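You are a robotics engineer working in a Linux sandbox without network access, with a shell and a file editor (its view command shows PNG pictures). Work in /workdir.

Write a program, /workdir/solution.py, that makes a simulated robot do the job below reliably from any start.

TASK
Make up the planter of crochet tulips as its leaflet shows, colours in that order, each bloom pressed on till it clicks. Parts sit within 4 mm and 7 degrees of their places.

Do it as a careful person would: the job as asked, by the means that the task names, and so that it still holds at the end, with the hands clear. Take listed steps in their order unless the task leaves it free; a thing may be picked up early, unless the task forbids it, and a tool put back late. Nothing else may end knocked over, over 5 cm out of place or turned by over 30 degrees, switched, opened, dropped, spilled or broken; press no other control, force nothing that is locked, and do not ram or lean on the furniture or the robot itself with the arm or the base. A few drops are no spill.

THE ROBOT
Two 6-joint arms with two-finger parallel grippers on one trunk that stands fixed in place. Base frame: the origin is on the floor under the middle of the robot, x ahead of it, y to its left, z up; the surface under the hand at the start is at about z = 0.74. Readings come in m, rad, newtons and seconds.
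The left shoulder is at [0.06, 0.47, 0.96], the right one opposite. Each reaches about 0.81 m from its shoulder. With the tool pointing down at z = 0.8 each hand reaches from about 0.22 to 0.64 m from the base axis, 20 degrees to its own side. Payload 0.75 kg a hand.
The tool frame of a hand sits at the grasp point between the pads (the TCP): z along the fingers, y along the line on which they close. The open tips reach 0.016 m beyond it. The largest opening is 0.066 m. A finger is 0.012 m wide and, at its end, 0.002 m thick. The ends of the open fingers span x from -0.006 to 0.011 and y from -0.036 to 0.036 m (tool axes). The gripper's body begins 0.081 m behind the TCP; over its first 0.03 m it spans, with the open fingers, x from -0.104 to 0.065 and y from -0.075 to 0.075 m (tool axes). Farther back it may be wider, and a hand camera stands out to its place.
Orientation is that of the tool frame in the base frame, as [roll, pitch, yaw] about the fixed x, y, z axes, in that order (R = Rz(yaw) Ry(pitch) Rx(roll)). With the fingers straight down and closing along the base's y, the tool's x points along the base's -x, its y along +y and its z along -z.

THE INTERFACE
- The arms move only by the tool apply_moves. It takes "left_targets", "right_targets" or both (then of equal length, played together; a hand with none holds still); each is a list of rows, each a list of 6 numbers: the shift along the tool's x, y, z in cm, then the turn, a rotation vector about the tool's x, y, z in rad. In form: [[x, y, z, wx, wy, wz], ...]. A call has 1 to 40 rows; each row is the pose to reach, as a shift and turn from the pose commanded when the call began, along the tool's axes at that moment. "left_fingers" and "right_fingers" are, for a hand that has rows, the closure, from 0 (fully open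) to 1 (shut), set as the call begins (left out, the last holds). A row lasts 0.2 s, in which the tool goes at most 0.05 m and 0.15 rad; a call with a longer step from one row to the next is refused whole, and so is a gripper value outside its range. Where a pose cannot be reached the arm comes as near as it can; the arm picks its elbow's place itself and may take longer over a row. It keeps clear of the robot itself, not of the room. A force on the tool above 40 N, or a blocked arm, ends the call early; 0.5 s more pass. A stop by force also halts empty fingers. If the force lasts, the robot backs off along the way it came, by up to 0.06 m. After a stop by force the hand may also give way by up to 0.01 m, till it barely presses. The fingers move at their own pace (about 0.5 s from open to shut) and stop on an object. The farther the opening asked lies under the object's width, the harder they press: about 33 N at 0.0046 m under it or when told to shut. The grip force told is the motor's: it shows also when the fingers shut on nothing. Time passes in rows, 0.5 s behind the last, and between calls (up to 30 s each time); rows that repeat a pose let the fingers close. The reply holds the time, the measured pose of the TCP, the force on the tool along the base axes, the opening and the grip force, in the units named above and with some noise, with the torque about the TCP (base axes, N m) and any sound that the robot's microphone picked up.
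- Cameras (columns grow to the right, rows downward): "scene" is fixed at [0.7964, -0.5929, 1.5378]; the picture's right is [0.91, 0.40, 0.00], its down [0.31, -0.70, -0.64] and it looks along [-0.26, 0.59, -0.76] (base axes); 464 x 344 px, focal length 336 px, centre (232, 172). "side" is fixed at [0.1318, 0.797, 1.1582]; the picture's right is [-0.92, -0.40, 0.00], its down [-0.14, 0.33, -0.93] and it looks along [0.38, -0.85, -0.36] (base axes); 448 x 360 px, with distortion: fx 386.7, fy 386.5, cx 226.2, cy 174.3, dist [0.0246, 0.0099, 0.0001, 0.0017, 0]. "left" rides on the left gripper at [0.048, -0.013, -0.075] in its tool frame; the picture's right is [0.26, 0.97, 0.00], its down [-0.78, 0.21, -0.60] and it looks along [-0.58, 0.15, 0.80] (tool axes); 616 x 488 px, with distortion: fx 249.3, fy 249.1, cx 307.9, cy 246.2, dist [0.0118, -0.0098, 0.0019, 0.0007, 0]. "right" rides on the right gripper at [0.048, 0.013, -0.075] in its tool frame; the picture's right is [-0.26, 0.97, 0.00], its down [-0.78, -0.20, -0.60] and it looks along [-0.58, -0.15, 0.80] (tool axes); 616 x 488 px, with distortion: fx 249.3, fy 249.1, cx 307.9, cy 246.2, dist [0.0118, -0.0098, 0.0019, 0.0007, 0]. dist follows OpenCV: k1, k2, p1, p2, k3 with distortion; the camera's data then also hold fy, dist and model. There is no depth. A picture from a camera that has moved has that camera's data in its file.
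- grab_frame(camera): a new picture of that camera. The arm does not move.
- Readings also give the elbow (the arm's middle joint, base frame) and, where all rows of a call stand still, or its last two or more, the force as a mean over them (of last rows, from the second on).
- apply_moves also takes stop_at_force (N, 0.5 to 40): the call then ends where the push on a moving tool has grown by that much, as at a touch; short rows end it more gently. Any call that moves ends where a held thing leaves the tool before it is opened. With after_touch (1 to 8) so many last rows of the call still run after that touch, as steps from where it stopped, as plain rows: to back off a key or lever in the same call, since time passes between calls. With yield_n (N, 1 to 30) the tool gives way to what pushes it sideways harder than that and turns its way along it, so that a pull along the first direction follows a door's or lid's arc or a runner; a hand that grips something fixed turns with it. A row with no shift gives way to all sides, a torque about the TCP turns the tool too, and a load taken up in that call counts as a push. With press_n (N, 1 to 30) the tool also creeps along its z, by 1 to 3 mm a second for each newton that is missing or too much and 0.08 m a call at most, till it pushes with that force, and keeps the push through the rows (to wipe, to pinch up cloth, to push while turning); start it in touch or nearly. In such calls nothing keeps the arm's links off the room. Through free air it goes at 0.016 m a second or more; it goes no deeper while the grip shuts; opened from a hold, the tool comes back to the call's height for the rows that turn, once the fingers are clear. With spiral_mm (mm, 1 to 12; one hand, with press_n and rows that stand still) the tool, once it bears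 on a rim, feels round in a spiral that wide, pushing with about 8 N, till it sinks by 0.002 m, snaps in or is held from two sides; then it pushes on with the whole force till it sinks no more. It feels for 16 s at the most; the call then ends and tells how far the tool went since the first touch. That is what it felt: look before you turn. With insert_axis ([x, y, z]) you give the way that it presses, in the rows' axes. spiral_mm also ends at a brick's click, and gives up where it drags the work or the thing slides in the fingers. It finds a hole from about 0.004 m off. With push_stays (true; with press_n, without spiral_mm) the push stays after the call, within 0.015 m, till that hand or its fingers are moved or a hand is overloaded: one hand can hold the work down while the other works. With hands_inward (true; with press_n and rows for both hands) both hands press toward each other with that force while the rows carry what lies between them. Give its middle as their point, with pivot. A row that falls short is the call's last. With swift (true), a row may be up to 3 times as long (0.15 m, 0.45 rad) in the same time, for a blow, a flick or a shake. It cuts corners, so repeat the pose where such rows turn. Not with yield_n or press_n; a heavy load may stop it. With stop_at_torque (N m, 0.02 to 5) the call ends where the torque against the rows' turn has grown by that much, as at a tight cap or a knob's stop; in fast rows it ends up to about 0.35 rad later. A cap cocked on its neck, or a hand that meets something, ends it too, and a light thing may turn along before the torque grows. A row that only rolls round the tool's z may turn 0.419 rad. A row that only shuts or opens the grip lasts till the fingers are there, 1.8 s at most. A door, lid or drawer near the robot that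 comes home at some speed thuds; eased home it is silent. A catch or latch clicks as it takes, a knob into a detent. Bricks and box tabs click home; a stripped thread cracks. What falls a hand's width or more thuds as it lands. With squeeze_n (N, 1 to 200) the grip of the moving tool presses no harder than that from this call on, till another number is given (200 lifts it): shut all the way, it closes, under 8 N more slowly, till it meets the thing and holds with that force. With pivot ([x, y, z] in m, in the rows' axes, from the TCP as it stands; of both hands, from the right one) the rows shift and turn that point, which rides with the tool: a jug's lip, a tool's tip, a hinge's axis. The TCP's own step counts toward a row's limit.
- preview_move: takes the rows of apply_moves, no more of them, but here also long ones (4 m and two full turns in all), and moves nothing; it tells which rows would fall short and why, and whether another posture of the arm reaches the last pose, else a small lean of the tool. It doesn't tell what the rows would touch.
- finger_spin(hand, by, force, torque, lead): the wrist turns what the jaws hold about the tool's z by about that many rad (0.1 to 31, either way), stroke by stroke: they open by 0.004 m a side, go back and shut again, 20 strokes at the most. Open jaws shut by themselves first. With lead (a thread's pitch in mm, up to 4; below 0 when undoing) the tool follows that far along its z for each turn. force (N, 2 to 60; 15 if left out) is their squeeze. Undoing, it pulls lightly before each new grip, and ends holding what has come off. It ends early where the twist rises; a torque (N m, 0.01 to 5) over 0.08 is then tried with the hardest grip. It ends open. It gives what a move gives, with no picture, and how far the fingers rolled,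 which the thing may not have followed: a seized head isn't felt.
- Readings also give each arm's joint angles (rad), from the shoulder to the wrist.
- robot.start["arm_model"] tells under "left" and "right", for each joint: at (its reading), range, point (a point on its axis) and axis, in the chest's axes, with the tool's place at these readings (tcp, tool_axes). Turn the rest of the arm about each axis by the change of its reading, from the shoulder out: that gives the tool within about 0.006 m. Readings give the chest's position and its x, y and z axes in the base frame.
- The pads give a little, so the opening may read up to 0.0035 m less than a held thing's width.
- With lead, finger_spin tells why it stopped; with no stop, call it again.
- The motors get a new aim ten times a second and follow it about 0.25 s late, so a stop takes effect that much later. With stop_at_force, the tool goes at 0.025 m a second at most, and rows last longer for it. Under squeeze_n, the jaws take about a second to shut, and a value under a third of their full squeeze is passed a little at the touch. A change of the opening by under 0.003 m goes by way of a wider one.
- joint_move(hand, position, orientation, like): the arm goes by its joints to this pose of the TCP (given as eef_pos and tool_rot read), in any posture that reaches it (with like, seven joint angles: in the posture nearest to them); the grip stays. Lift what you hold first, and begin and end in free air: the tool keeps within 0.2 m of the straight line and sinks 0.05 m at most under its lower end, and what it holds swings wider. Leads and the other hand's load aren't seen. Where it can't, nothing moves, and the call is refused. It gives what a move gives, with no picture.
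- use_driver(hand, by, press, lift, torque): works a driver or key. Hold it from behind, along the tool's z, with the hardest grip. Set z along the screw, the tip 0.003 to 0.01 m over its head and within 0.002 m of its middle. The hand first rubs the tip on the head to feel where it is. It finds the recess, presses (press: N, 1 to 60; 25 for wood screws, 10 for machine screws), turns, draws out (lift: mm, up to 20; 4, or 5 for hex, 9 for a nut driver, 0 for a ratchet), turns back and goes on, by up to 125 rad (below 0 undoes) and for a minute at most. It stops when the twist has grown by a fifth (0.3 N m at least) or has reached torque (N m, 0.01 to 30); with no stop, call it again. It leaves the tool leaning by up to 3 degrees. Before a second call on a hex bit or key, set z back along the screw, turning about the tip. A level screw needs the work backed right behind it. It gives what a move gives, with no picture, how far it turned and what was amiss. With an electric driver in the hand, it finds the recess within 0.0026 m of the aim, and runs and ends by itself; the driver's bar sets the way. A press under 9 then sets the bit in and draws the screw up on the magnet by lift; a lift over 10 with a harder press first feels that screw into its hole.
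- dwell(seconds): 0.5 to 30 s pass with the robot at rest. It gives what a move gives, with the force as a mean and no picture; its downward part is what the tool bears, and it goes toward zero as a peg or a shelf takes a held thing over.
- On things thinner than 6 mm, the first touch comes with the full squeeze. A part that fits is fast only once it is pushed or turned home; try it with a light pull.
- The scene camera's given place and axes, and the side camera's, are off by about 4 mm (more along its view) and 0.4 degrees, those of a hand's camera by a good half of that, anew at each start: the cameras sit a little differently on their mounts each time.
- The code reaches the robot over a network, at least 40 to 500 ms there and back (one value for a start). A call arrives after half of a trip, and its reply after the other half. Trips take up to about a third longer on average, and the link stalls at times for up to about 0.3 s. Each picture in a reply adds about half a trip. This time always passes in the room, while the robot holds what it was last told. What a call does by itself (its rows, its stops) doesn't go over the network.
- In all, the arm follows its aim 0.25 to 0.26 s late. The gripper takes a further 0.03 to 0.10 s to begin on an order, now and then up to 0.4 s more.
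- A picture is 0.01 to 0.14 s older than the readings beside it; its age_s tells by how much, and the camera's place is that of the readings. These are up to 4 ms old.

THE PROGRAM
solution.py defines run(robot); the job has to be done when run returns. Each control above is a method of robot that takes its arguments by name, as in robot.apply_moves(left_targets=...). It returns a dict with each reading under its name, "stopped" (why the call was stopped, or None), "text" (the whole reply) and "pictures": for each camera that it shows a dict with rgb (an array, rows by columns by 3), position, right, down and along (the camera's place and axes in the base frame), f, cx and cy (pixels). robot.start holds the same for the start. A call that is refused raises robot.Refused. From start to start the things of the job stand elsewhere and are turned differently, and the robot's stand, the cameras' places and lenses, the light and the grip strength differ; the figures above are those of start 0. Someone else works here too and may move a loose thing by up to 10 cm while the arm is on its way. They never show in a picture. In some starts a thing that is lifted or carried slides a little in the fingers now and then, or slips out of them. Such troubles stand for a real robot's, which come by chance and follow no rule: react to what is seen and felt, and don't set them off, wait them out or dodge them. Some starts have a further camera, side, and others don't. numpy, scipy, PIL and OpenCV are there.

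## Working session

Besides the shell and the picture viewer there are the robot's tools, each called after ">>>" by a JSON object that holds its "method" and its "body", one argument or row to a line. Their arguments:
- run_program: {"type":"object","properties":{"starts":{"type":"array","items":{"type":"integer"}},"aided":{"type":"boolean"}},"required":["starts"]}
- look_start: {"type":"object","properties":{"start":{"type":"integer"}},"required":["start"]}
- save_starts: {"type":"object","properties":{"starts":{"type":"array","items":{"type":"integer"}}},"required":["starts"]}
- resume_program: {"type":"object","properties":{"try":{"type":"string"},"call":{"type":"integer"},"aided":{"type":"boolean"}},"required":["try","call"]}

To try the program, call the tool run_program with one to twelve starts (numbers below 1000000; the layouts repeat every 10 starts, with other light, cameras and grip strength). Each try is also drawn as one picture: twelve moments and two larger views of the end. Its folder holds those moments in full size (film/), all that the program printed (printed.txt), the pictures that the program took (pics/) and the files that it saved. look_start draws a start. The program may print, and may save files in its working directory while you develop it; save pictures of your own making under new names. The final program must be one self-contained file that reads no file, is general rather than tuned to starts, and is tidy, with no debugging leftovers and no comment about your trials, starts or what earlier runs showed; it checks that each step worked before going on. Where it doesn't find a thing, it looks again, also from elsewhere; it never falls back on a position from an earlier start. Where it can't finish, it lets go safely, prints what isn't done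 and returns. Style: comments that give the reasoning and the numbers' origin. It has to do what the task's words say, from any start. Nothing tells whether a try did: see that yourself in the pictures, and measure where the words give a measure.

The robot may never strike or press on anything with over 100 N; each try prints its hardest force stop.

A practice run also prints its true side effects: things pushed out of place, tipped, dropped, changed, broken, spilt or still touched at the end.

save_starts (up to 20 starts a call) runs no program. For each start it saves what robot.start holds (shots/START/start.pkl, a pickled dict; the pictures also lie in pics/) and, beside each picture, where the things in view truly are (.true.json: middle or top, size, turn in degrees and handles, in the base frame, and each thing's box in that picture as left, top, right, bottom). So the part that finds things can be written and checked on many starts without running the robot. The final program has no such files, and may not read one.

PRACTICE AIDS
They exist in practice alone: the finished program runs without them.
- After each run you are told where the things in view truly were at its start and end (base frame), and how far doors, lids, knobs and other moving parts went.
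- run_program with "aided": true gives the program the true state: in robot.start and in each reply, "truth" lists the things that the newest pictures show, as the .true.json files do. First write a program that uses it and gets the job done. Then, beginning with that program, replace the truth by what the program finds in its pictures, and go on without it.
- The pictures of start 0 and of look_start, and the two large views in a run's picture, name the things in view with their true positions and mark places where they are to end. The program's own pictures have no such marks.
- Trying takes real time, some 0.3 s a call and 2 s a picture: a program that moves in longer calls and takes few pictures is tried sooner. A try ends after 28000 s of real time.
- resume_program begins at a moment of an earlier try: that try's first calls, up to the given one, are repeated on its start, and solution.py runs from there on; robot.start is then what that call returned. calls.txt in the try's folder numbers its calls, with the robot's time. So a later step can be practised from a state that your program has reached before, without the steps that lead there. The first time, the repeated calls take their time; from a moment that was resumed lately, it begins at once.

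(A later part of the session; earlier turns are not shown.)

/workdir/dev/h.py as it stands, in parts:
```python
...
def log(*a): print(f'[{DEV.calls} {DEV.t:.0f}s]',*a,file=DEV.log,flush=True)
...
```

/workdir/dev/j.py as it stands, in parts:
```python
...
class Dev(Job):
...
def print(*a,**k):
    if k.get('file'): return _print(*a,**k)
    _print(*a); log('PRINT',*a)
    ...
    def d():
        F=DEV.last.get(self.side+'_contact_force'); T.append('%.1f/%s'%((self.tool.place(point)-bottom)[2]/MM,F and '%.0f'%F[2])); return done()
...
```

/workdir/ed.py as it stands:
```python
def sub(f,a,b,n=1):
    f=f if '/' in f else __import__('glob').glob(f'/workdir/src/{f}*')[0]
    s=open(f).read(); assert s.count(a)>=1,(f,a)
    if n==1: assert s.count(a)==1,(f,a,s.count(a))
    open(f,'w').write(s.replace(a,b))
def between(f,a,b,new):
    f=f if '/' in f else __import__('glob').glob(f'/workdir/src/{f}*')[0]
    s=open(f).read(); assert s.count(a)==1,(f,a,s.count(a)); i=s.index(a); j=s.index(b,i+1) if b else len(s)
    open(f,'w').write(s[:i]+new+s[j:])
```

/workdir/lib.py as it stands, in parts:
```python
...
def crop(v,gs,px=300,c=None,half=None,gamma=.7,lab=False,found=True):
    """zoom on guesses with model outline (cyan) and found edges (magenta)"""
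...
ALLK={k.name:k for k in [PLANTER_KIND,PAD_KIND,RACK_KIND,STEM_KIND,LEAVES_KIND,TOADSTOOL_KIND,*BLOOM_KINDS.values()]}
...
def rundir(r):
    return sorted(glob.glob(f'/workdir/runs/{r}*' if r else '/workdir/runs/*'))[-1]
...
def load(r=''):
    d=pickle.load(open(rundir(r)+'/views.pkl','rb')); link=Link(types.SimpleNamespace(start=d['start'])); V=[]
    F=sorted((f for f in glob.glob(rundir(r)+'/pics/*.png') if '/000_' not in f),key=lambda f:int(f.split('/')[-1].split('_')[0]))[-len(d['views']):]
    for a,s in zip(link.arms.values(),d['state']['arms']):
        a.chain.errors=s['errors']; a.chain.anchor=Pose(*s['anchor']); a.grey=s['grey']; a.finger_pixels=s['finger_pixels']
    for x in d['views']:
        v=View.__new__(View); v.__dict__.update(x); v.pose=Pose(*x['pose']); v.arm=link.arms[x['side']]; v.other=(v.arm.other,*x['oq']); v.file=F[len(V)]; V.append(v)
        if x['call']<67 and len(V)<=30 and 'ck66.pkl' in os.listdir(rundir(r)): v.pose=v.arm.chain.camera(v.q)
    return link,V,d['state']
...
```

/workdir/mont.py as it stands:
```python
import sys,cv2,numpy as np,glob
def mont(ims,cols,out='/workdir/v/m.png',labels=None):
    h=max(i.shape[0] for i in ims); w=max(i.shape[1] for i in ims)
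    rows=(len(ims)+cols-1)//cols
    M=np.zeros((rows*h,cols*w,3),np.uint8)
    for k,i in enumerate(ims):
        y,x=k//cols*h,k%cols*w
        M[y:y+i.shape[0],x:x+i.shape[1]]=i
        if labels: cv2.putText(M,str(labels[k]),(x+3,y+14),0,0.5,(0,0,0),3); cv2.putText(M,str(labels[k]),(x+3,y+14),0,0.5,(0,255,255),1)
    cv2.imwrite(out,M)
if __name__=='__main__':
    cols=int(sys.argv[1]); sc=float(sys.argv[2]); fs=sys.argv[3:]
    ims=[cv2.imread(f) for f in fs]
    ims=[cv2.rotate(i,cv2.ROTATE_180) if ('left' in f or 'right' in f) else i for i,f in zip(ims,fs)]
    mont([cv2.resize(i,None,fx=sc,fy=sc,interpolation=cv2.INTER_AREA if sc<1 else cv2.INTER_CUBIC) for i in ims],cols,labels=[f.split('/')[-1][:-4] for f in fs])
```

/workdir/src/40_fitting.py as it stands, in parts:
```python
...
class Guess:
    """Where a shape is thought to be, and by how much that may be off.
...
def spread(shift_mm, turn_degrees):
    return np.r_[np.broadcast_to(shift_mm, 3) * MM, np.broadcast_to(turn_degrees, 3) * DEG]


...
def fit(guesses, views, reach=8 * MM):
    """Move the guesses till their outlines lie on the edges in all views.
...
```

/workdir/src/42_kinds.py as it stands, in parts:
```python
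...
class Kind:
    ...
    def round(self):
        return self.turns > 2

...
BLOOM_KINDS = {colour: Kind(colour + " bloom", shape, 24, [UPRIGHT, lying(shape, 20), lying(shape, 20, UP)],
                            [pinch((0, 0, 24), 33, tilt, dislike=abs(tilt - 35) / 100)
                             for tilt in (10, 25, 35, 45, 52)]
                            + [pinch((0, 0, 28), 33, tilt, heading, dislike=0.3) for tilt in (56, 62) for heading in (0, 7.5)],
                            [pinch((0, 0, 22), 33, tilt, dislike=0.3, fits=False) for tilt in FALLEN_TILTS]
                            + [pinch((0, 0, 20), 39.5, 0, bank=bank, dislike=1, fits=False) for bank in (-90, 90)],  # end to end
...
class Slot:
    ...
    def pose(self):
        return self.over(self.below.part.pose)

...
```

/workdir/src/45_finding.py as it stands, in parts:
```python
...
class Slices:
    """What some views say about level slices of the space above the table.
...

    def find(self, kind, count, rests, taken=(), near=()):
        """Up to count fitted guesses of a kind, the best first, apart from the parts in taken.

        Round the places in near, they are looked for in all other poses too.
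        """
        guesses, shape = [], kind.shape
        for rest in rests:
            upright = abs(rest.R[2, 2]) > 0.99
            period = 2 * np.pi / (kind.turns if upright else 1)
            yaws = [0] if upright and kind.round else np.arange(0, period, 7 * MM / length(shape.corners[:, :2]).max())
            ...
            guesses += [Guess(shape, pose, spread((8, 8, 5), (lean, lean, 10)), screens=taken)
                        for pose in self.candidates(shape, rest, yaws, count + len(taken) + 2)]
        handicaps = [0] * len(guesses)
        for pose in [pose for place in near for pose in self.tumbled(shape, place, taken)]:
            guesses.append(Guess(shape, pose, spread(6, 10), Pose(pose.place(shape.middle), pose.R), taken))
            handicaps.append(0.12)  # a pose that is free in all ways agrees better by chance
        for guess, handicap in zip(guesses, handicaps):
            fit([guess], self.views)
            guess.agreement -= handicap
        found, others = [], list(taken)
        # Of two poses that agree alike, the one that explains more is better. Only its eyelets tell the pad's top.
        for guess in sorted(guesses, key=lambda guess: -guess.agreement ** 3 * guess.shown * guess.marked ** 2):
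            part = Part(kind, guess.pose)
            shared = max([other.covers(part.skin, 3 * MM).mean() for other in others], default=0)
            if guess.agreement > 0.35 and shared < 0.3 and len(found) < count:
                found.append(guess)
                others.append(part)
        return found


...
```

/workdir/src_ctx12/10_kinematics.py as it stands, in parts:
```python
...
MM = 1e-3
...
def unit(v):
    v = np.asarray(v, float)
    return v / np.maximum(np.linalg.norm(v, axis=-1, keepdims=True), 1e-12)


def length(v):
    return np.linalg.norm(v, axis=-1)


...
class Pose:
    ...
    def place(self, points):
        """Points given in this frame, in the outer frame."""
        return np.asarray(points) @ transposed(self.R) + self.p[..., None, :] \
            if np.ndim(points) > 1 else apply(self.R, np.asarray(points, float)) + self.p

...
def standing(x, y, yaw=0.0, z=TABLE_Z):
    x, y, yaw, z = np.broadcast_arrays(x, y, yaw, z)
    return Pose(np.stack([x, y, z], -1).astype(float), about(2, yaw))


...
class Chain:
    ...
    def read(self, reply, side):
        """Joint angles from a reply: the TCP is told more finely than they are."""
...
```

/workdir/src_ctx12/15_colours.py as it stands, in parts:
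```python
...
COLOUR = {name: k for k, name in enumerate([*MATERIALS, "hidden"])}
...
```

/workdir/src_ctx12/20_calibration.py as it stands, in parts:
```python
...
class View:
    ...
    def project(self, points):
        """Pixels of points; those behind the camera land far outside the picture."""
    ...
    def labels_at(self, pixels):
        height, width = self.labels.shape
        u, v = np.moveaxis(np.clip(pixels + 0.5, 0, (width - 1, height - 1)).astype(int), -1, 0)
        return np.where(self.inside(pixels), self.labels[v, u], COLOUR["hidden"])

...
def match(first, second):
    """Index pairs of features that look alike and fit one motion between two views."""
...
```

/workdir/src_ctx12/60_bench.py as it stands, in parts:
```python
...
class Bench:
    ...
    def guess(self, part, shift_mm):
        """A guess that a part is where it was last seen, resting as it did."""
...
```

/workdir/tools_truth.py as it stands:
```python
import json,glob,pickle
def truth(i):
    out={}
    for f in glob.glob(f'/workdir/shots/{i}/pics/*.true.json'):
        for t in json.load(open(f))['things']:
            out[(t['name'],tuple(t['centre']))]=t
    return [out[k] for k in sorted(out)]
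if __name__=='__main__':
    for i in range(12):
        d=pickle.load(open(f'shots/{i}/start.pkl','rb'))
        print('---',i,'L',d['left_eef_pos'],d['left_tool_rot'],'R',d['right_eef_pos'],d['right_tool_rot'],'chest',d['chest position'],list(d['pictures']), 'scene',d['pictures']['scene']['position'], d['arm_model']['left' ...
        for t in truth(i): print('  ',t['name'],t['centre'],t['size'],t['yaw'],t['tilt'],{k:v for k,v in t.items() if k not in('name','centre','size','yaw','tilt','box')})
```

```bash
cd /workdir && cat src/70_handling.py
```

```text
# ----------------------------------------------------------------------------
# Handling: taking a part, setting it down, fitting it, dragging the planter
# ----------------------------------------------------------------------------

# The task allows 4 mm and 7 degrees; the rest is left for the error of measuring.
PLACE_LIMIT, TURN_LIMIT = 3 * MM, 5 * DEG
# A tulip stands on its stem's flat tip, 3.5 mm wide, and rights itself if its bloom is
# this near to plumb. From farther out it slowly sinks to the side of its hole, by 6 mm.
LEAN_LIMIT = 2.2 * MM


def misfit(kind, pose, seat):
    """How far a part is off its seat, as a share of what is allowed."""
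    turned = length(rotvec_of(kind.like(pose, seat).R @ seat.R.T))
    return max(length(pose.p - seat.p) / PLACE_LIMIT, turned / TURN_LIMIT)


# The pad has 1.5 mm of play all round, less than the arm's scatter at its ends. So it is
# tipped: its lowest corner dips in with room to spare and is drawn into the planter's
# corner, and from there the walls guide it. Each row has that corner's place (mm inward
# along and across, and over the rim), then the pad's pitch and roll (degrees).
TIPPING = np.array([(6, 4.5, 8, 2.5, 9), (6, 4.5, -5.5, 2.5, 9), (-2.5, -2, -5.5, 2.5, 9),
                    (-2.5, -2, -6, 2.5, 0), (-2, 0, -12, 2.5, 0), (-2, 0, -14, 0, 0), (0, 0, -17, 0, 0)])
PAD_CORNERS = np.array(block((-145, 145), (-29, 29), (0,))) * MM


def tipping(corner):
    """The pad's poses over its seat as it is tipped in with this corner first."""
    end, side = np.sign(corner[:2])
    R = about(1, end * TIPPING[:, 3] * DEG) @ about(0, -side * TIPPING[:, 4] * DEG)
    return Pose(corner + TIPPING[:, :3] * [-end, -side, 1] * MM + PAD_KIND.depth * UP - apply(R, corner), R)


class Worker(Bench):
    def measure(self, part, views, shift_mm=4):
        """Place a part more exactly. If the views don't confirm it, it is lost."""
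        guess = self.guess(part, shift_mm)
        fit_widely([guess], views, 2 * shift_mm * MM)
        if guess.agreement < SEEN_WELL or guess.marked < 0.15:  # true eyelets get 0.5 or more, a plain face 0.1
            (self.planter if part.fitted else part).lost = True
            raise Trouble(f"the {part.kind.name} is not where it was")
        if part.fitted:  # its place on the pad is known better than one picture tells
            middle = part.kind.shape.middle
            self.update(self.pad, self.pad.pose.shifted(guess.pose.place(middle) - part.pose.place(middle)))
        else:
            self.update(part, guess.pose)

    def fit_over_pad(self, guesses, views, reach):
        """Fit guesses together with the pad, so that their way to its holes is known well.

        The pad slides by a mm or two at a touch, but scraps of its outline between the leaves can't tell that.
        """
        pad = replace(self.guess(self.pad, 1.2), firm=True)
        fit_widely(guesses + [pad], views, reach)
        if pad.agreement > 0.6 and pad.shown > 120 * MM:
            self.update(self.pad, pad.pose)

    def held_guess(self, arm):
        """A guess that a part sits in the fingers as it did."""
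        tool, part = arm.tool, arm.held
        pose, across = tool @ arm.grip, tool.R[:, 1]
        ahead = unit(np.cross(across, pose.R[:, 2] if abs(across @ pose.R[:, 2]) < 0.9 else tool.R[:, 2]))
        frame = Pose(tool.place(PINCH), np.c_[ahead, across, np.cross(ahead, across)])
        return Guess(part.kind.shape, pose, spread((2.5, 1.2, 2.5), part.kind.sway), frame, *self.around(part))

    def measure_grip(self, arm, views):
        guess = self.held_guess(arm)
        (fit_widely if len(views) > 1 else fit)([guess], views, 6 * MM)  # one picture is matched by wrong poses too
        if guess.agreement > SEEN_WELL:
            arm.grip = arm.tool.inverse() @ guess.pose

    def grasp(self, part, move):
        """Shut a hand on a part, after a last look at it."""
        arm, kind, hold = move.arm, part.kind, move.hold
        self.park(arm.other)
        if not arm.aim_known:
            self.park(arm)
        self.go(arm, arm.chain.solve(backed_off(move.source @ hold.tool, move.away)), hold.opening(move.spare))
        self.measure(part, [self.look(arm)])
        source = kind.like(part.pose, move.source)
        tool = source @ hold.tool
        try:
            arm.straight(backed_off(tool, np.multiply(move.away, 0.35)))
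            arm.straight(tool, stride=0.005)
            if arm.settle(tool.place(PINCH), PINCH, 1 * MM) > 3 * MM:
                raise Trouble(f"something keeps the hand from the {kind.name}")
            if height(tool, arm.opening) < 3 * MM:  # a thin part is caught below its middle only by tips that touch the table
                arm.lower(PINCH, tool.place(PINCH) - 2 * MM * UP, 1.5, 3 * MM)
            grip = arm.tool.inverse() @ source
            arm.fingers(0, hold.squeeze)
            hold = replace(hold, width=max(arm.opening, 2.5 * MM)) if hold.rough else hold
            if abs(arm.opening - hold.width) > min(3 * MM, hold.width / 2):
                raise Trouble(f"the hand missed the {kind.name}")
        except Trouble:
            arm.fingers(hold.opening(move.spare))
            arm.straight(backed_off(arm.tool, move.away))
            self.measure(part, [self.look(arm)])
            part.misses += 1
            part.lost |= part.misses % 3 == 0 and not part.fitted  # it may lie otherwise than it seems to
            raise
        # The jaws draw the part to their middle.
        arm.held, arm.hold, arm.misses = part, hold, 0
        arm.grip = grip.shifted([0, -grip.place(hold.tool.place(PINCH))[1], 0])

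    def take(self, part, move):
        arm = move.arm
        self.grasp(part, move)
        arm.straight(arm.tool.shifted(UP * part.kind.lift), stride=0.006)
        self.measure_grip(arm, [self.look(arm)])

    def let_go(self, arm):
        """Open the hand and draw it back. One that has lost its part stays shut, so as not to push it over."""
        if arm.held:
            arm.release()
            arm.fingers(arm.opening + LOOSE)
        arm.straight(backed_off(arm.tool, WITHDRAWAL), stride=0.006)

    def set_down(self, arm, target):
        self.go(arm, arm.chain.solve(target.shifted(UP * SETTING_RISE) @ arm.grip.inverse()))
        self.measure_grip(arm, [self.look(arm)])
        arm.straight(target.shifted(UP * 4 * MM) @ arm.grip.inverse(), stride=0.005, relax=False)
        arm.lower(arm.grip.p, target.p, 2, 3 * MM)
        part = arm.held
        self.let_go(arm)
        part.pose = target
        self.measure(part, [self.look(arm)])

    def drag(self, move, path):
        """Slide the planter, which is too heavy to lift, through these poses."""
        arm = move.arm
        self.grasp(self.planter, move)
        try:
            now = arm.tool
            arm.follow(arm.chain.solve(path @ path[0].inverse() @ now), stride=0.006, learn=False)
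        finally:
            self.let_go(arm)
        self.measure(self.planter, [self.look(arm), self.watch(arm.other, self.planter.pose.place(
            PAD_KIND.tips + 46 * MM * UP), [], 0.25, [self.planter])], 6)

    def sight(self, arm, slot, way):
        """Measure the held part and what is to take it in the same pictures, from two sides or more.

        The other arm looks on from where it is clear of the tool poses in way.
        """
        kind, host = slot.kind, slot.below.part
        mouth = slot.pose.place(kind.tips + UP * slot.depth)
        # Eyelets are flat and show best from above, while a stem's pin is hidden from there by the held part.
        shown, steepness = {STEM_KIND: (10, 22), PLANTER_KIND: (46, 25), PAD_KIND: (0, 42)}[host.kind]
        rises = [-shown * MM, kind.gap, kind.gap + min(0.7 * kind.shape.middle[2], 30 * MM)]
        points = np.vstack([mouth + UP * rise for rise in rises])
        nearest = 0.11 + 0.8 * length(kind.tips).max()
        eyes, views, postures = [arm.chain.camera(arm.q).p], [], arm.chain.solve(stacked(way))
        for attempt in range(3):
            views.append(self.watch(arm.other, points, eyes, nearest, [host, self.planter], postures, steepness * DEG))
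            eyes.append(views[-1].pose.p)
            if not attempt:
                views.append(self.look(arm))
            held = self.held_guess(arm)
            if host.kind is STEM_KIND:
                below = self.planted_guess(host, 0.5)
                self.fit_over_pad([held, below], views, 5 * MM)
            else:
                below = replace(self.guess(host, 2.5), shape=EYELETS if host is self.pad else PLANTER)
                fit_widely([held, below], views, 5 * MM)
            doubt = max(np.hypot(held.doubt(tip), below.doubt(host.pose.local(point)))
                        for tip, point in zip(kind.tips, mouth))
            # The pad hides the planter from its own hand's camera, so it takes a third picture.
            if min(held.agreement, below.agreement) > SEEN_WELL and doubt < 2 * kind.aim and len(views) > 1 + (kind is PAD_KIND):
                break
        if below.agreement < SEEN_WELL:
            self.planter.lost = True
            raise Trouble(f"the place for the {kind.name} is not where it was")
        self.update(host, below.pose)
        if held.agreement < SEEN_WELL:
            arm.misses += 2
            raise Trouble(f"the {kind.name} can't be made out in the fingers")
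        arm.grip = arm.tool.inverse() @ held.pose

    def fit_in(self, move, slot):
        """Put the held part in its slot and let go of it there, unless the move is spoilt on the way."""
        arm, part, kind, target = move.arm, move.arm.held, slot.kind, move.target

        def tool(rise):
            return kind.like(slot.pose, target) @ standing(0, 0, z=rise) @ arm.grip.inverse()

        self.go(arm, arm.chain.solve(tool(slot.hover)))
        for _ in range(3):
            self.sight(arm, slot, [tool(slot.hover), tool(kind.drop), backed_off(tool(kind.drop), WITHDRAWAL)])
            if move.spoilt:
                return
            if misfit(kind, arm.tool @ arm.grip, slot.pose.shifted(UP * slot.hover)) < 2:
                break
            arm.straight(tool(slot.hover), stride=0.004)
        seat = kind.like(slot.pose, target)
        self.link.pressing = slot if kind.clicks else None
        try:
            aside = (self.tip_in if kind is PAD_KIND else self.drop_in)(arm, slot, seat)
            slot.tries += 1
            self.push_home(arm, slot, aside)
        except Trouble as trouble:
            print(f"While fitting the {kind.name}: {trouble}.")
        rise = (arm.tool @ arm.grip).p[2] - seat.p[2]
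        # A peg that is well in is left there: pulled out, it could jam and lift what takes it.
        well_in = rise < max(slot.depth / 2, slot.depth - (17 if kind is PAD_KIND else 12) * MM)
        if arm.held and not (slot.clicked or well_in):
            arm.misses, part.misses = arm.misses + 1, part.misses + 1
            arm.straight(arm.tool.shifted(UP * (slot.hover - rise)), stride=0.005, learn=False)
            raise Trouble(f"the {kind.name} did not go in")
        self.leave(arm, slot, part)

    def drop_in(self, arm, slot, seat):
        """Bring the held part's tip into its opening from straight above. Returns how far aside it was aimed."""
        kind = slot.kind
        # After two misses the measuring is likely to be biased, so the aim goes round the measured place.
        aside = turn(UP * 2.4 * slot.tries) @ [2 * kind.aim, 0, 0] * (slot.tries > 1)
        arm.come_down_to(seat.shifted(aside + UP * (slot.depth + 3 * MM)) @ arm.grip.inverse(), arm.grip.p, kind.aim)
        arm.slide(-6 * MM * UP, 2 * MM)
        return aside

    def tip_in(self, arm, slot, seat):
        """Bring the pad into the planter's mouth, by another corner at each try. It ends in the middle."""
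        space, ways = self.space(arm), []
        for corner in PAD_CORNERS:
            tools = seat @ tipping(corner) @ arm.grip.inverse()
            q = arm.chain.solve(tools)
            cost = (arm.chain.strain(q) + tightness(space.room(q, arm.opening))).max() + 3 * np.ptp(q, axis=0).max()
            ways += [(cost, corner, tools)] * bool(np.isfinite(cost))
        if not ways:
            return self.drop_in(arm, slot, seat)
        _, corner, tools = sorted(ways, key=lambda way: way[0])[arm.held.misses % len(ways)]
        for k in range(len(TIPPING)):
            arm.straight(tools[k], stride=0.003 if k else 0.008, relax=False, learn=not k)
            if k < 2:  # nothing is touched yet
                arm.settle(tools[k].place(arm.grip.place(corner)), arm.grip.place(corner), 1 * MM, tries=3)
        return 0.0

    def push_home(self, arm, slot, aside=0.0):
        """Push the held part down till it clicks, if it is a bloom, or else goes no deeper."""
        kind = slot.kind
        for _ in range(3):  # a part may slide up in the fingers, and then has to go deeper
            if not slot.clicked:
                arm.lower(arm.grip.p, slot.pose.p + aside + UP * kind.drop, kind.force, max(slot.depth / 8, 3 * MM),
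                          lambda: slot.clicked)
            if slot.clicked:
                return self.set_plumb(arm, slot)
            expected = arm.tool @ arm.grip
            self.measure_grip(arm, [self.look(arm), self.look(arm.other)])
            if (arm.tool @ arm.grip).p[2] - expected.p[2] < 1.5 * MM:
                return

    def set_plumb(self, arm, slot):
        """Bring a bloom straight over its hole, held so lightly that it turns in the fingers as its stem asks."""
        middle = slot.kind.shape.middle
        arm.fingers(0, LIGHT_SQUEEZE)
        for attempt in range(4):
            guess = self.held_guess(arm)
            self.fit_over_pad([guess], [self.look(arm), self.look(arm.other)], 4 * MM)
            if guess.agreement > SEEN_WELL:
                arm.grip = arm.tool.inverse() @ guess.pose
            at = (arm.tool @ arm.grip).place(middle)
            goal = np.r_[slot.plumb.p[:2] + slot.bias, at[2]]
            if length(goal - at) < LEAN_LIMIT / 2 or arm.settle(goal, arm.grip.place(middle), 0.6 * MM, tries=4) > 2 * MM:
                return

    def leave(self, arm, slot, part):
        """Let go of a part in its slot, and see that it stays as it should."""
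        held, seat = arm.held, slot.pose
        self.let_go(arm)
        pose = part.pose.shifted(-UP * part.kind.drop) if held else Pose(seat.p, part.pose.R)  # it may have fallen in
        part.pose = leftward(pose) if part is self.pad else part.kind.like(pose, seat)
        slot.part, part.fitted, part.lost = part, True, False
        views = [self.look(arm), self.look(arm.other)]
        doubt = self.check(slot, views)
        while doubt > (LEAN_LIMIT / 2 if part.kind.clicks else 2 * PLACE_LIMIT) and len(views) < 4:
            views.append(self.watch(arm.other, part.skin[::20], [view.pose.p for view in views], 0.15, [part]))
            doubt = self.check(slot, views)
        if np.isinf(doubt) and not slot.clicked:
            slot.part, part.fitted, part.lost = None, False, True
            raise Trouble(f"the {part.kind.name} has not stayed in its place")
        self.park(arm.other)
        if part is self.pad and not slot.done:  # it is best put in anew
            slot.part, part.fitted, part.misses = None, False, part.misses + 1
            raise Trouble("the pad does not lie flat")

    def check(self, slot, views):
        """Measure the part in a slot and note whether it sits well. Returns the measure's error, inf if it wasn't seen."""
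        part, middle = slot.part, slot.kind.shape.middle
        if part is self.pad:  # it may have stuck on its way down
            guess = replace(self.guess(part, 3), spread=spread((3, 3, 6), (2.5, 2.5, 1.2)))
            fit_widely([guess], views, 6 * MM)
        else:
            guess = self.planted_guess(part, 3)
            self.fit_over_pad([guess], views, 6 * MM)
        if guess.agreement < SEEN_WELL:
            return np.inf
        part.pose = part.kind.like(guess.pose, part.pose)
        seat = Pose(np.r_[part.pose.p[:2], slot.plumb.p[2]], slot.plumb.R)  # what takes it holds it sideways
        slot.done = misfit(part.kind, part.pose, seat) < 1
        if slot.done and part.kind is STEM_KIND:  # the hole's floor tells its height better than its small top does
            part.pose = part.pose.shifted(seat.p - part.pose.p)
        if part.kind.clicks:  # the click tells its height, and the stem its tilt
            slot.done = slot.clicked and length(slot.lean) < LEAN_LIMIT
        return guess.doubt(middle)

    def adjust(self, slot, move):
        """Take hold of a part that is in its slot, but askew or too high, and put it right."""
        arm, kind = move.arm, slot.kind
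        self.link.pressing = slot if kind.clicks else None
        self.grasp(slot.part, move)
        if move.hold.rough:  # the jaws have turned it as they shut
            arm.grip = move.hold.tool.inverse() @ move.source.inverse() @ move.target
            return self.leave(arm, slot, slot.part)
        try:
            own, way_out = self.look(arm), arm.chain.solve(stacked([arm.tool, backed_off(arm.tool, WITHDRAWAL)]))
            self.measure_grip(arm, [own, self.watch(arm.other, slot.part.skin[::20], [own.pose.p], 0.15, [], way_out)])
            if not slot.clicked:  # lifted a little, it turns without dragging the pad along
                pose = arm.tool @ arm.grip
                goal = Pose(pose.p + 2 * MM * UP, kind.like(slot.pose, pose).R)
                arm.straight(goal @ arm.grip.inverse(), stride=0.003, relax=False)
            self.push_home(arm, slot)
        except Trouble as trouble:
            print(f"While adjusting the {kind.name}: {trouble}.")
        self.leave(arm, slot, slot.part)
```

```bash
cd /workdir && cat > dev/bloomface.py <<'EOF'
exec(open('/workdir/lib.py').read())
run,call,name=sys.argv[1],int(sys.argv[2]),sys.argv[3]; c=np.array(eval(sys.argv[4]))*MM
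link,V,st=load(run)
W=[v for v in V if v.call<=call][-30:]
kind=ALLK[name+' bloom']
W2=sorted(W,key=lambda v:length(v.pose.p-c)+ (0 if ((v.project(c)>20)&(v.project(c)<[596,468])).all() else 9))[:8]
rows=[]
for rest in (kind.rests[0],kind.rests[2]):
    g=Guess(kind.shape,standing(*c[:2])@rest,spread((8,8,5),(.5,.5,10))); fit([g],W)
    print(g.pose.p/MM,g.pose.R[2,2],g.agreement,g.shown)
    rows.append(np.hstack([crop(v,[g],200,found=False) for v in W2]))
rows.append(np.hstack([crop(v,[g],200,lab=True,found=False) for v in W2]))
cv2.imwrite('v/m.png',np.vstack(rows))
EOF
export OMP_NUM_THREADS=1 OPENBLAS_NUM_THREADS=1; python3 dev/bloomface.py 054_start133 191 white 472,-127,760
```

```text
[ 472.45 -127.08  741.95] 0.9999512065726346 0.6547162305000391 1.6717320678504297
[ 471.97 -127.48  785.6 ] -0.9999354403879877 0.6673594403375097 1.6939428481885803
```

View /workdir/v/m.png

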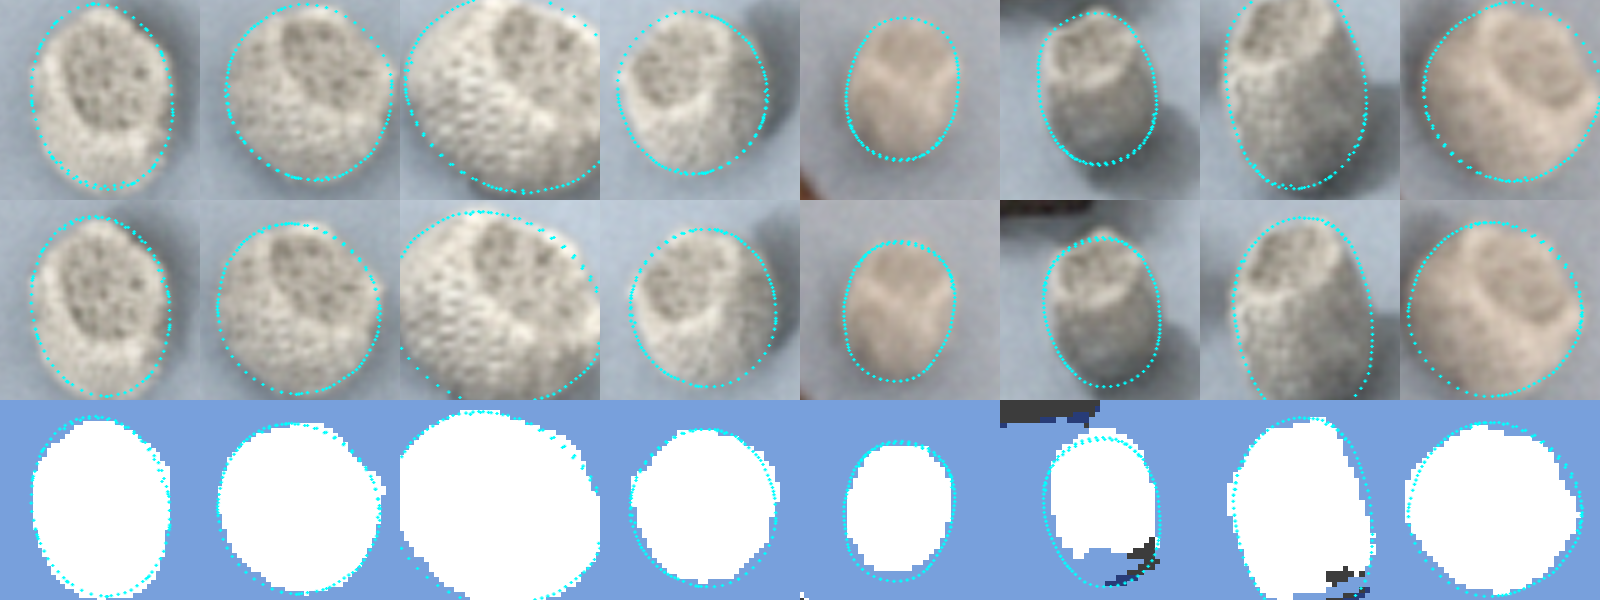

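```bash
cd /workdir && export OMP_NUM_THREADS=1 OPENBLAS_NUM_THREADS=1; python3 dev/bloomface.py 054_start133 977 white 516,-65,760; cp v/m.png v/m1.png; grep -H "find .*bloom" runs/0{46,47,48,49,50,51,54}*/log.txt | grep -v "^\S*\[66 " | grep -v ":\[6[0-9] " | cut -c1-170 | head -20
```

```text
[515.87 -64.47 740.91] 0.9999996817963359 0.21792929300527253 0.5599944191105117
[515.95 -64.88 780.95] -0.9999946084129315 0.497073966073056 1.2706843295861712
runs/046_start16/log.txt:[133 316s]   find pink bloom 30 [(np.float64(0.77), [384.0, -221.0, 756.0], np.float64(0.05))]
runs/049_start100/log.txt:[747 1533s]   find red bloom 30 [(np.float64(0.92), [663.0, -165.0, 757.0], np.float64(0.04))]
runs/049_start101/log.txt:[796 1595s]   find red bloom 30 []
runs/049_start101/log.txt:[858 1722s]   find red bloom 30 []
runs/049_start101/log.txt:[908 1835s]   find red bloom 24 []
runs/049_start106/log.txt:[680 1356s]   find red bloom 30 [(np.float64(0.99), [469.0, 7.0, 740.0], np.float64(1.0))]
runs/050_start111/log.txt:[209 412s]   find yellow bloom 30 [(np.float64(0.82), [350.0, -99.0, 781.0], np.float64(-1.0))]
runs/050_start114/log.txt:[133 301s]   find pink bloom 30 [(np.float64(0.78), [510.0, -69.0, 757.0], np.float64(0.03))]
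runs/051_start115/log.txt:[250 596s]   find white bloom 30 [(np.float64(0.77), [479.0, -413.0, 757.0], np.float64(0.1))]
runs/051_start119/log.txt:[799 1615s]   find yellow bloom 30 [(np.float64(0.95), [441.0, -230.0, 740.0], np.float64(1.0))]
runs/051_start125/log.txt:[222 464s]   find pink bloom 30 [(np.float64(0.91), [387.0, -371.0, 756.0], np.float64(0.04))]
runs/051_start126/log.txt:[998 1844s]   find white bloom 30 [(np.float64(0.84), [556.0, -388.0, 758.0], np.float64(0.06))]
runs/054_start133/log.txt:[191 425s]   find white bloom 30 [(np.float64(0.71), [472.0, -127.0, 786.0], np.float64(-1.0))]
runs/054_start133/log.txt:[977 2061s]   find white bloom 30 [(np.float64(0.61), [516.0, -65.0, 781.0], np.float64(-1.0))]
runs/054_start139/log.txt:[639 1374s]   find red bloom 30 [(np.float64(0.99), [638.0, -257.0, 740.0], np.float64(1.0))]grep: runs/048*/log.txt: No such file or directory
```

View /workdir/v/m1.png

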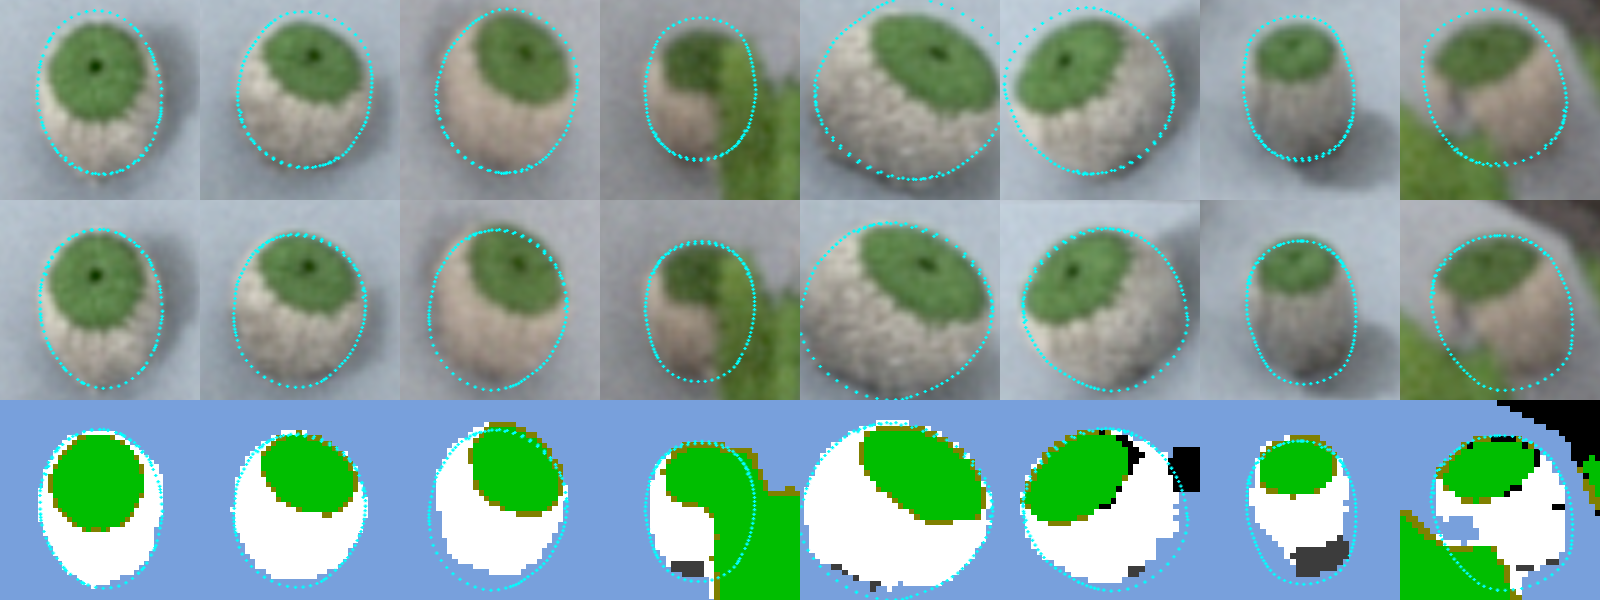

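```bash
cd /workdir && cat > /tmp/e.py <<'EOF'
from ed import *
sub('45','''    def find(self, kind, count, rests, taken=(), near=()):
''','''    def ends_agree(self, pose):
        """The share of the views of a bloom's two ends that show its foot green and its top not."""
        votes = [0.5]
        for end, spot in zip((-1, 1), pose.place(np.array([(5, 0, 0), (5, 0, 40)]) * MM)):
            labels = [view.labels_at(view.project(spot)) for view in self.views
                      if end * unit(view.pose.p - spot) @ pose.R[:, 2] > 0.4]
            votes += [(label == COLOUR["green"]) == (end < 0) for label in labels if label != COLOUR["hidden"]]
        return np.mean(votes)

    def find(self, kind, count, rests, taken=(), near=()):
''')
sub('45','''            guess.agreement -= handicap
''','''            guess.agreement -= handicap
            if kind in BLOOM_KINDS.values():  # its outline is much the same either way up
                guess.marked = self.ends_agree(guess.pose)
''')
EOF
python3 /tmp/e.py; cat > dev/bloomface2.py <<'EOF'
exec(open('/workdir/lib.py').read())
import re
for run in sys.argv[1:]:
    if not os.path.exists(rundir(run)+'/views.pkl'): continue
    link,V,st=load(run)
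    for l in open(rundir(run)+'/log.txt'):
        m=re.match(r'\[(\d+) .*find (\w+ bloom) (\d+) \[\((?:np.float64\()?([\d.]+)\)?, \[([-\d., ]+)\], (?:np.float64\()?([-\d.]+)',l)
        if not m or int(m[1])<70: continue
        call,kind,n,p,up=int(m[1]),ALLK[m[2]],int(m[3]),np.array(eval(m[5]))*MM,float(m[6])
        W=[v for v in V if v.call<=call][-n:]; S=Slices(W)
        G=[]; old=fit
        def fit(gs,*a,**k):
            old(gs,*a,**k); G.extend(gs)
        g=S.find(kind,1,kind.rests,(),[p])[0]; fit=old
        G=sorted([x for x in G if length(x.pose.p-p)<.06],key=lambda g:-g.agreement**3*g.shown*g.marked**2)
        print(run,call,kind.name,'was',up,'now',round(g.pose.R[2,2],2),(g.pose.p/MM).round(),' | '.join('z%.1f a%.2f m%.2f'%(x.pose.R[2,2],x.agreement,x.marked) for x in G[:6]),flush=True)
EOF
export OMP_NUM_THREADS=1 OPENBLAS_NUM_THREADS=1; timeout 560 python3 dev/bloomface2.py 054_start133 050_start111 050_start114 051_start115 051_start119 051_start125 051_start126 054_start139 049_start100 2>&1 | cut -c1-220
```

```text
054_start133 191 white bloom was -1.0 now 1.0 [ 472. -127.  742.] z1.0 a0.65 m0.97 | z1.0 a0.56 m0.97 | z1.0 a0.55 m0.97 | z1.0 a0.55 m0.97 | z-0.0 a0.48 m0.71 | z-0.1 a0.38 m0.71
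054_start133 977 white bloom was -1.0 now -1.0 [516. -65. 781.] z-1.0 a0.50 m0.92 | z-1.0 a0.38 m0.97 | z-1.0 a0.38 m0.86 | z-0.2 a0.30 m0.54 | z0.1 a0.21 m0.59 | z0.3 a0.15 m0.77
050_start111 209 yellow bloom was -1.0 now -1.0 [350. -99. 781.] z-1.0 a0.82 m0.90 | z-1.0 a0.70 m0.96 | z-1.0 a0.70 m0.90 | z0.9 a0.50 m0.95 | z0.0 a0.52 m0.62 | z-0.2 a0.63 m0.38
050_start114 133 pink bloom was 0.03 now 0.04 [510. -69. 757.] z0.0 a0.78 m0.75 | z0.0 a0.65 m0.95 | z0.0 a0.63 m0.95 | z0.1 a0.66 m0.85 | z-0.1 a0.54 m0.96 | z1.0 a0.52 m0.97
051_start115 250 white bloom was 0.1 now 0.11 [ 479. -413.  757.] z0.1 a0.66 m0.88 | z0.1 a0.78 m0.62 | z0.1 a0.65 m0.79 | z-0.2 a0.57 m0.96 | z1.0 a0.54 m0.95 | z0.5 a0.58 m0.75
051_start119 799 yellow bloom was 1.0 now 1.0 [ 441. -230.  740.] z1.0 a0.89 m0.97 | z1.0 a0.77 m0.97 | z1.0 a0.77 m0.97 | z1.0 a0.77 m0.97 | z1.0 a0.77 m0.97 | z0.3 a0.58 m0.95
051_start125 222 pink bloom was 0.04 now 0.04 [ 387. -371.  757.] z0.0 a0.63 m0.94 | z0.1 a0.52 m0.94 | z0.5 a0.50 m0.95 | z1.0 a0.44 m0.94 | z0.8 a0.42 m0.92 | z-0.0 a0.52 m0.06
051_start126 998 white bloom was 0.06 now 0.06 [ 556. -388.  758.] z0.1 a0.80 m0.91 | z0.1 a0.67 m0.97 | z0.2 a0.65 m0.97 | z0.1 a0.68 m0.90 | z0.1 a0.64 m0.90 | z1.0 a0.54 m0.96
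054_start139 639 red bloom was 1.0 now 1.0 [ 638. -257.  740.] z1.0 a0.99 m0.97 | z1.0 a0.87 m0.97 | z1.0 a0.88 m0.97 | z1.0 a0.87 m0.97 | z1.0 a0.87 m0.97 | z1.0 a0.85 m0.97
049_start100 747 red bloom was 0.04 now 0.03 [ 663. -165.  757.] z0.0 a0.92 m0.90 | z0.0 a0.80 m0.97 | z-0.1 a0.74 m0.96 | z0.6 a0.67 m0.97 | z0.5 a0.63 m0.97 | z1.0 a0.53 m0.97
```

```bash
cd /workdir && cat > /tmp/e.py <<'EOF'
from ed import *
sub('45','''                guess.marked = self.ends_agree(guess.pose)
''','''                guess.marked = min(self.ends_agree(guess.pose), 0.6)  # more tells nothing: an end may be partly hidden
''')
EOF
python3 /tmp/e.py; cat dry2.sh; export OMP_NUM_THREADS=1 OPENBLAS_NUM_THREADS=1; timeout 570 sh dry2.sh 2>&1 | cut -c1-200 | tail -30
```

```text
export OMP_NUM_THREADS=1 OPENBLAS_NUM_THREADS=1
timeout 560 python3 dev/dry.py 1 2 3 4 5 > /tmp/o1 2>&1 & timeout 560 python3 dev/dry.py 6 7 8 9 10 > /tmp/o2 2>&1; wait; cat /tmp/o1 /tmp/o2
1 site [52,6,100] 23s pa>[28,10]:L3.0 !!! the pad is not where it was 24s
2 site [42,7,-167] 26s re>[37,36]:L4.5 !!! the red bloom is not where it was 30s
3 site [42,4,72] 52s wh>[53,-19]:R2.8 !!! the white bloom is not where it was 60s
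4 site [34,12,95] 73s pi>[52,-16]:R2.9 !!! the pink bloom is not where it was 84s
5 site [52,-1,73] 6s pa>[65,-39]:R3.5 !!! the pad is not where it was 7s
6 site [54,-1,52] 39s pa>[37,-41]:R3.4 !!! the pad is not where it was 40s
7 site [38,0,60] 30s ye>[32,-32]:R2.8 !!! the yellow bloom is not where it was 35s
8 site [36,4,66] 101s ye>[33,-30]:R2.9 !!! the yellow bloom is not where it was 111s
9 site [34,6,74] 88s pi>[27,-22]:R3.0 !!! the pink bloom is not where it was 95s
10 site [44,-1,71] 29s ye>[42,-31]:R2.8 !!! the yellow bloom is not where it was 35s
```

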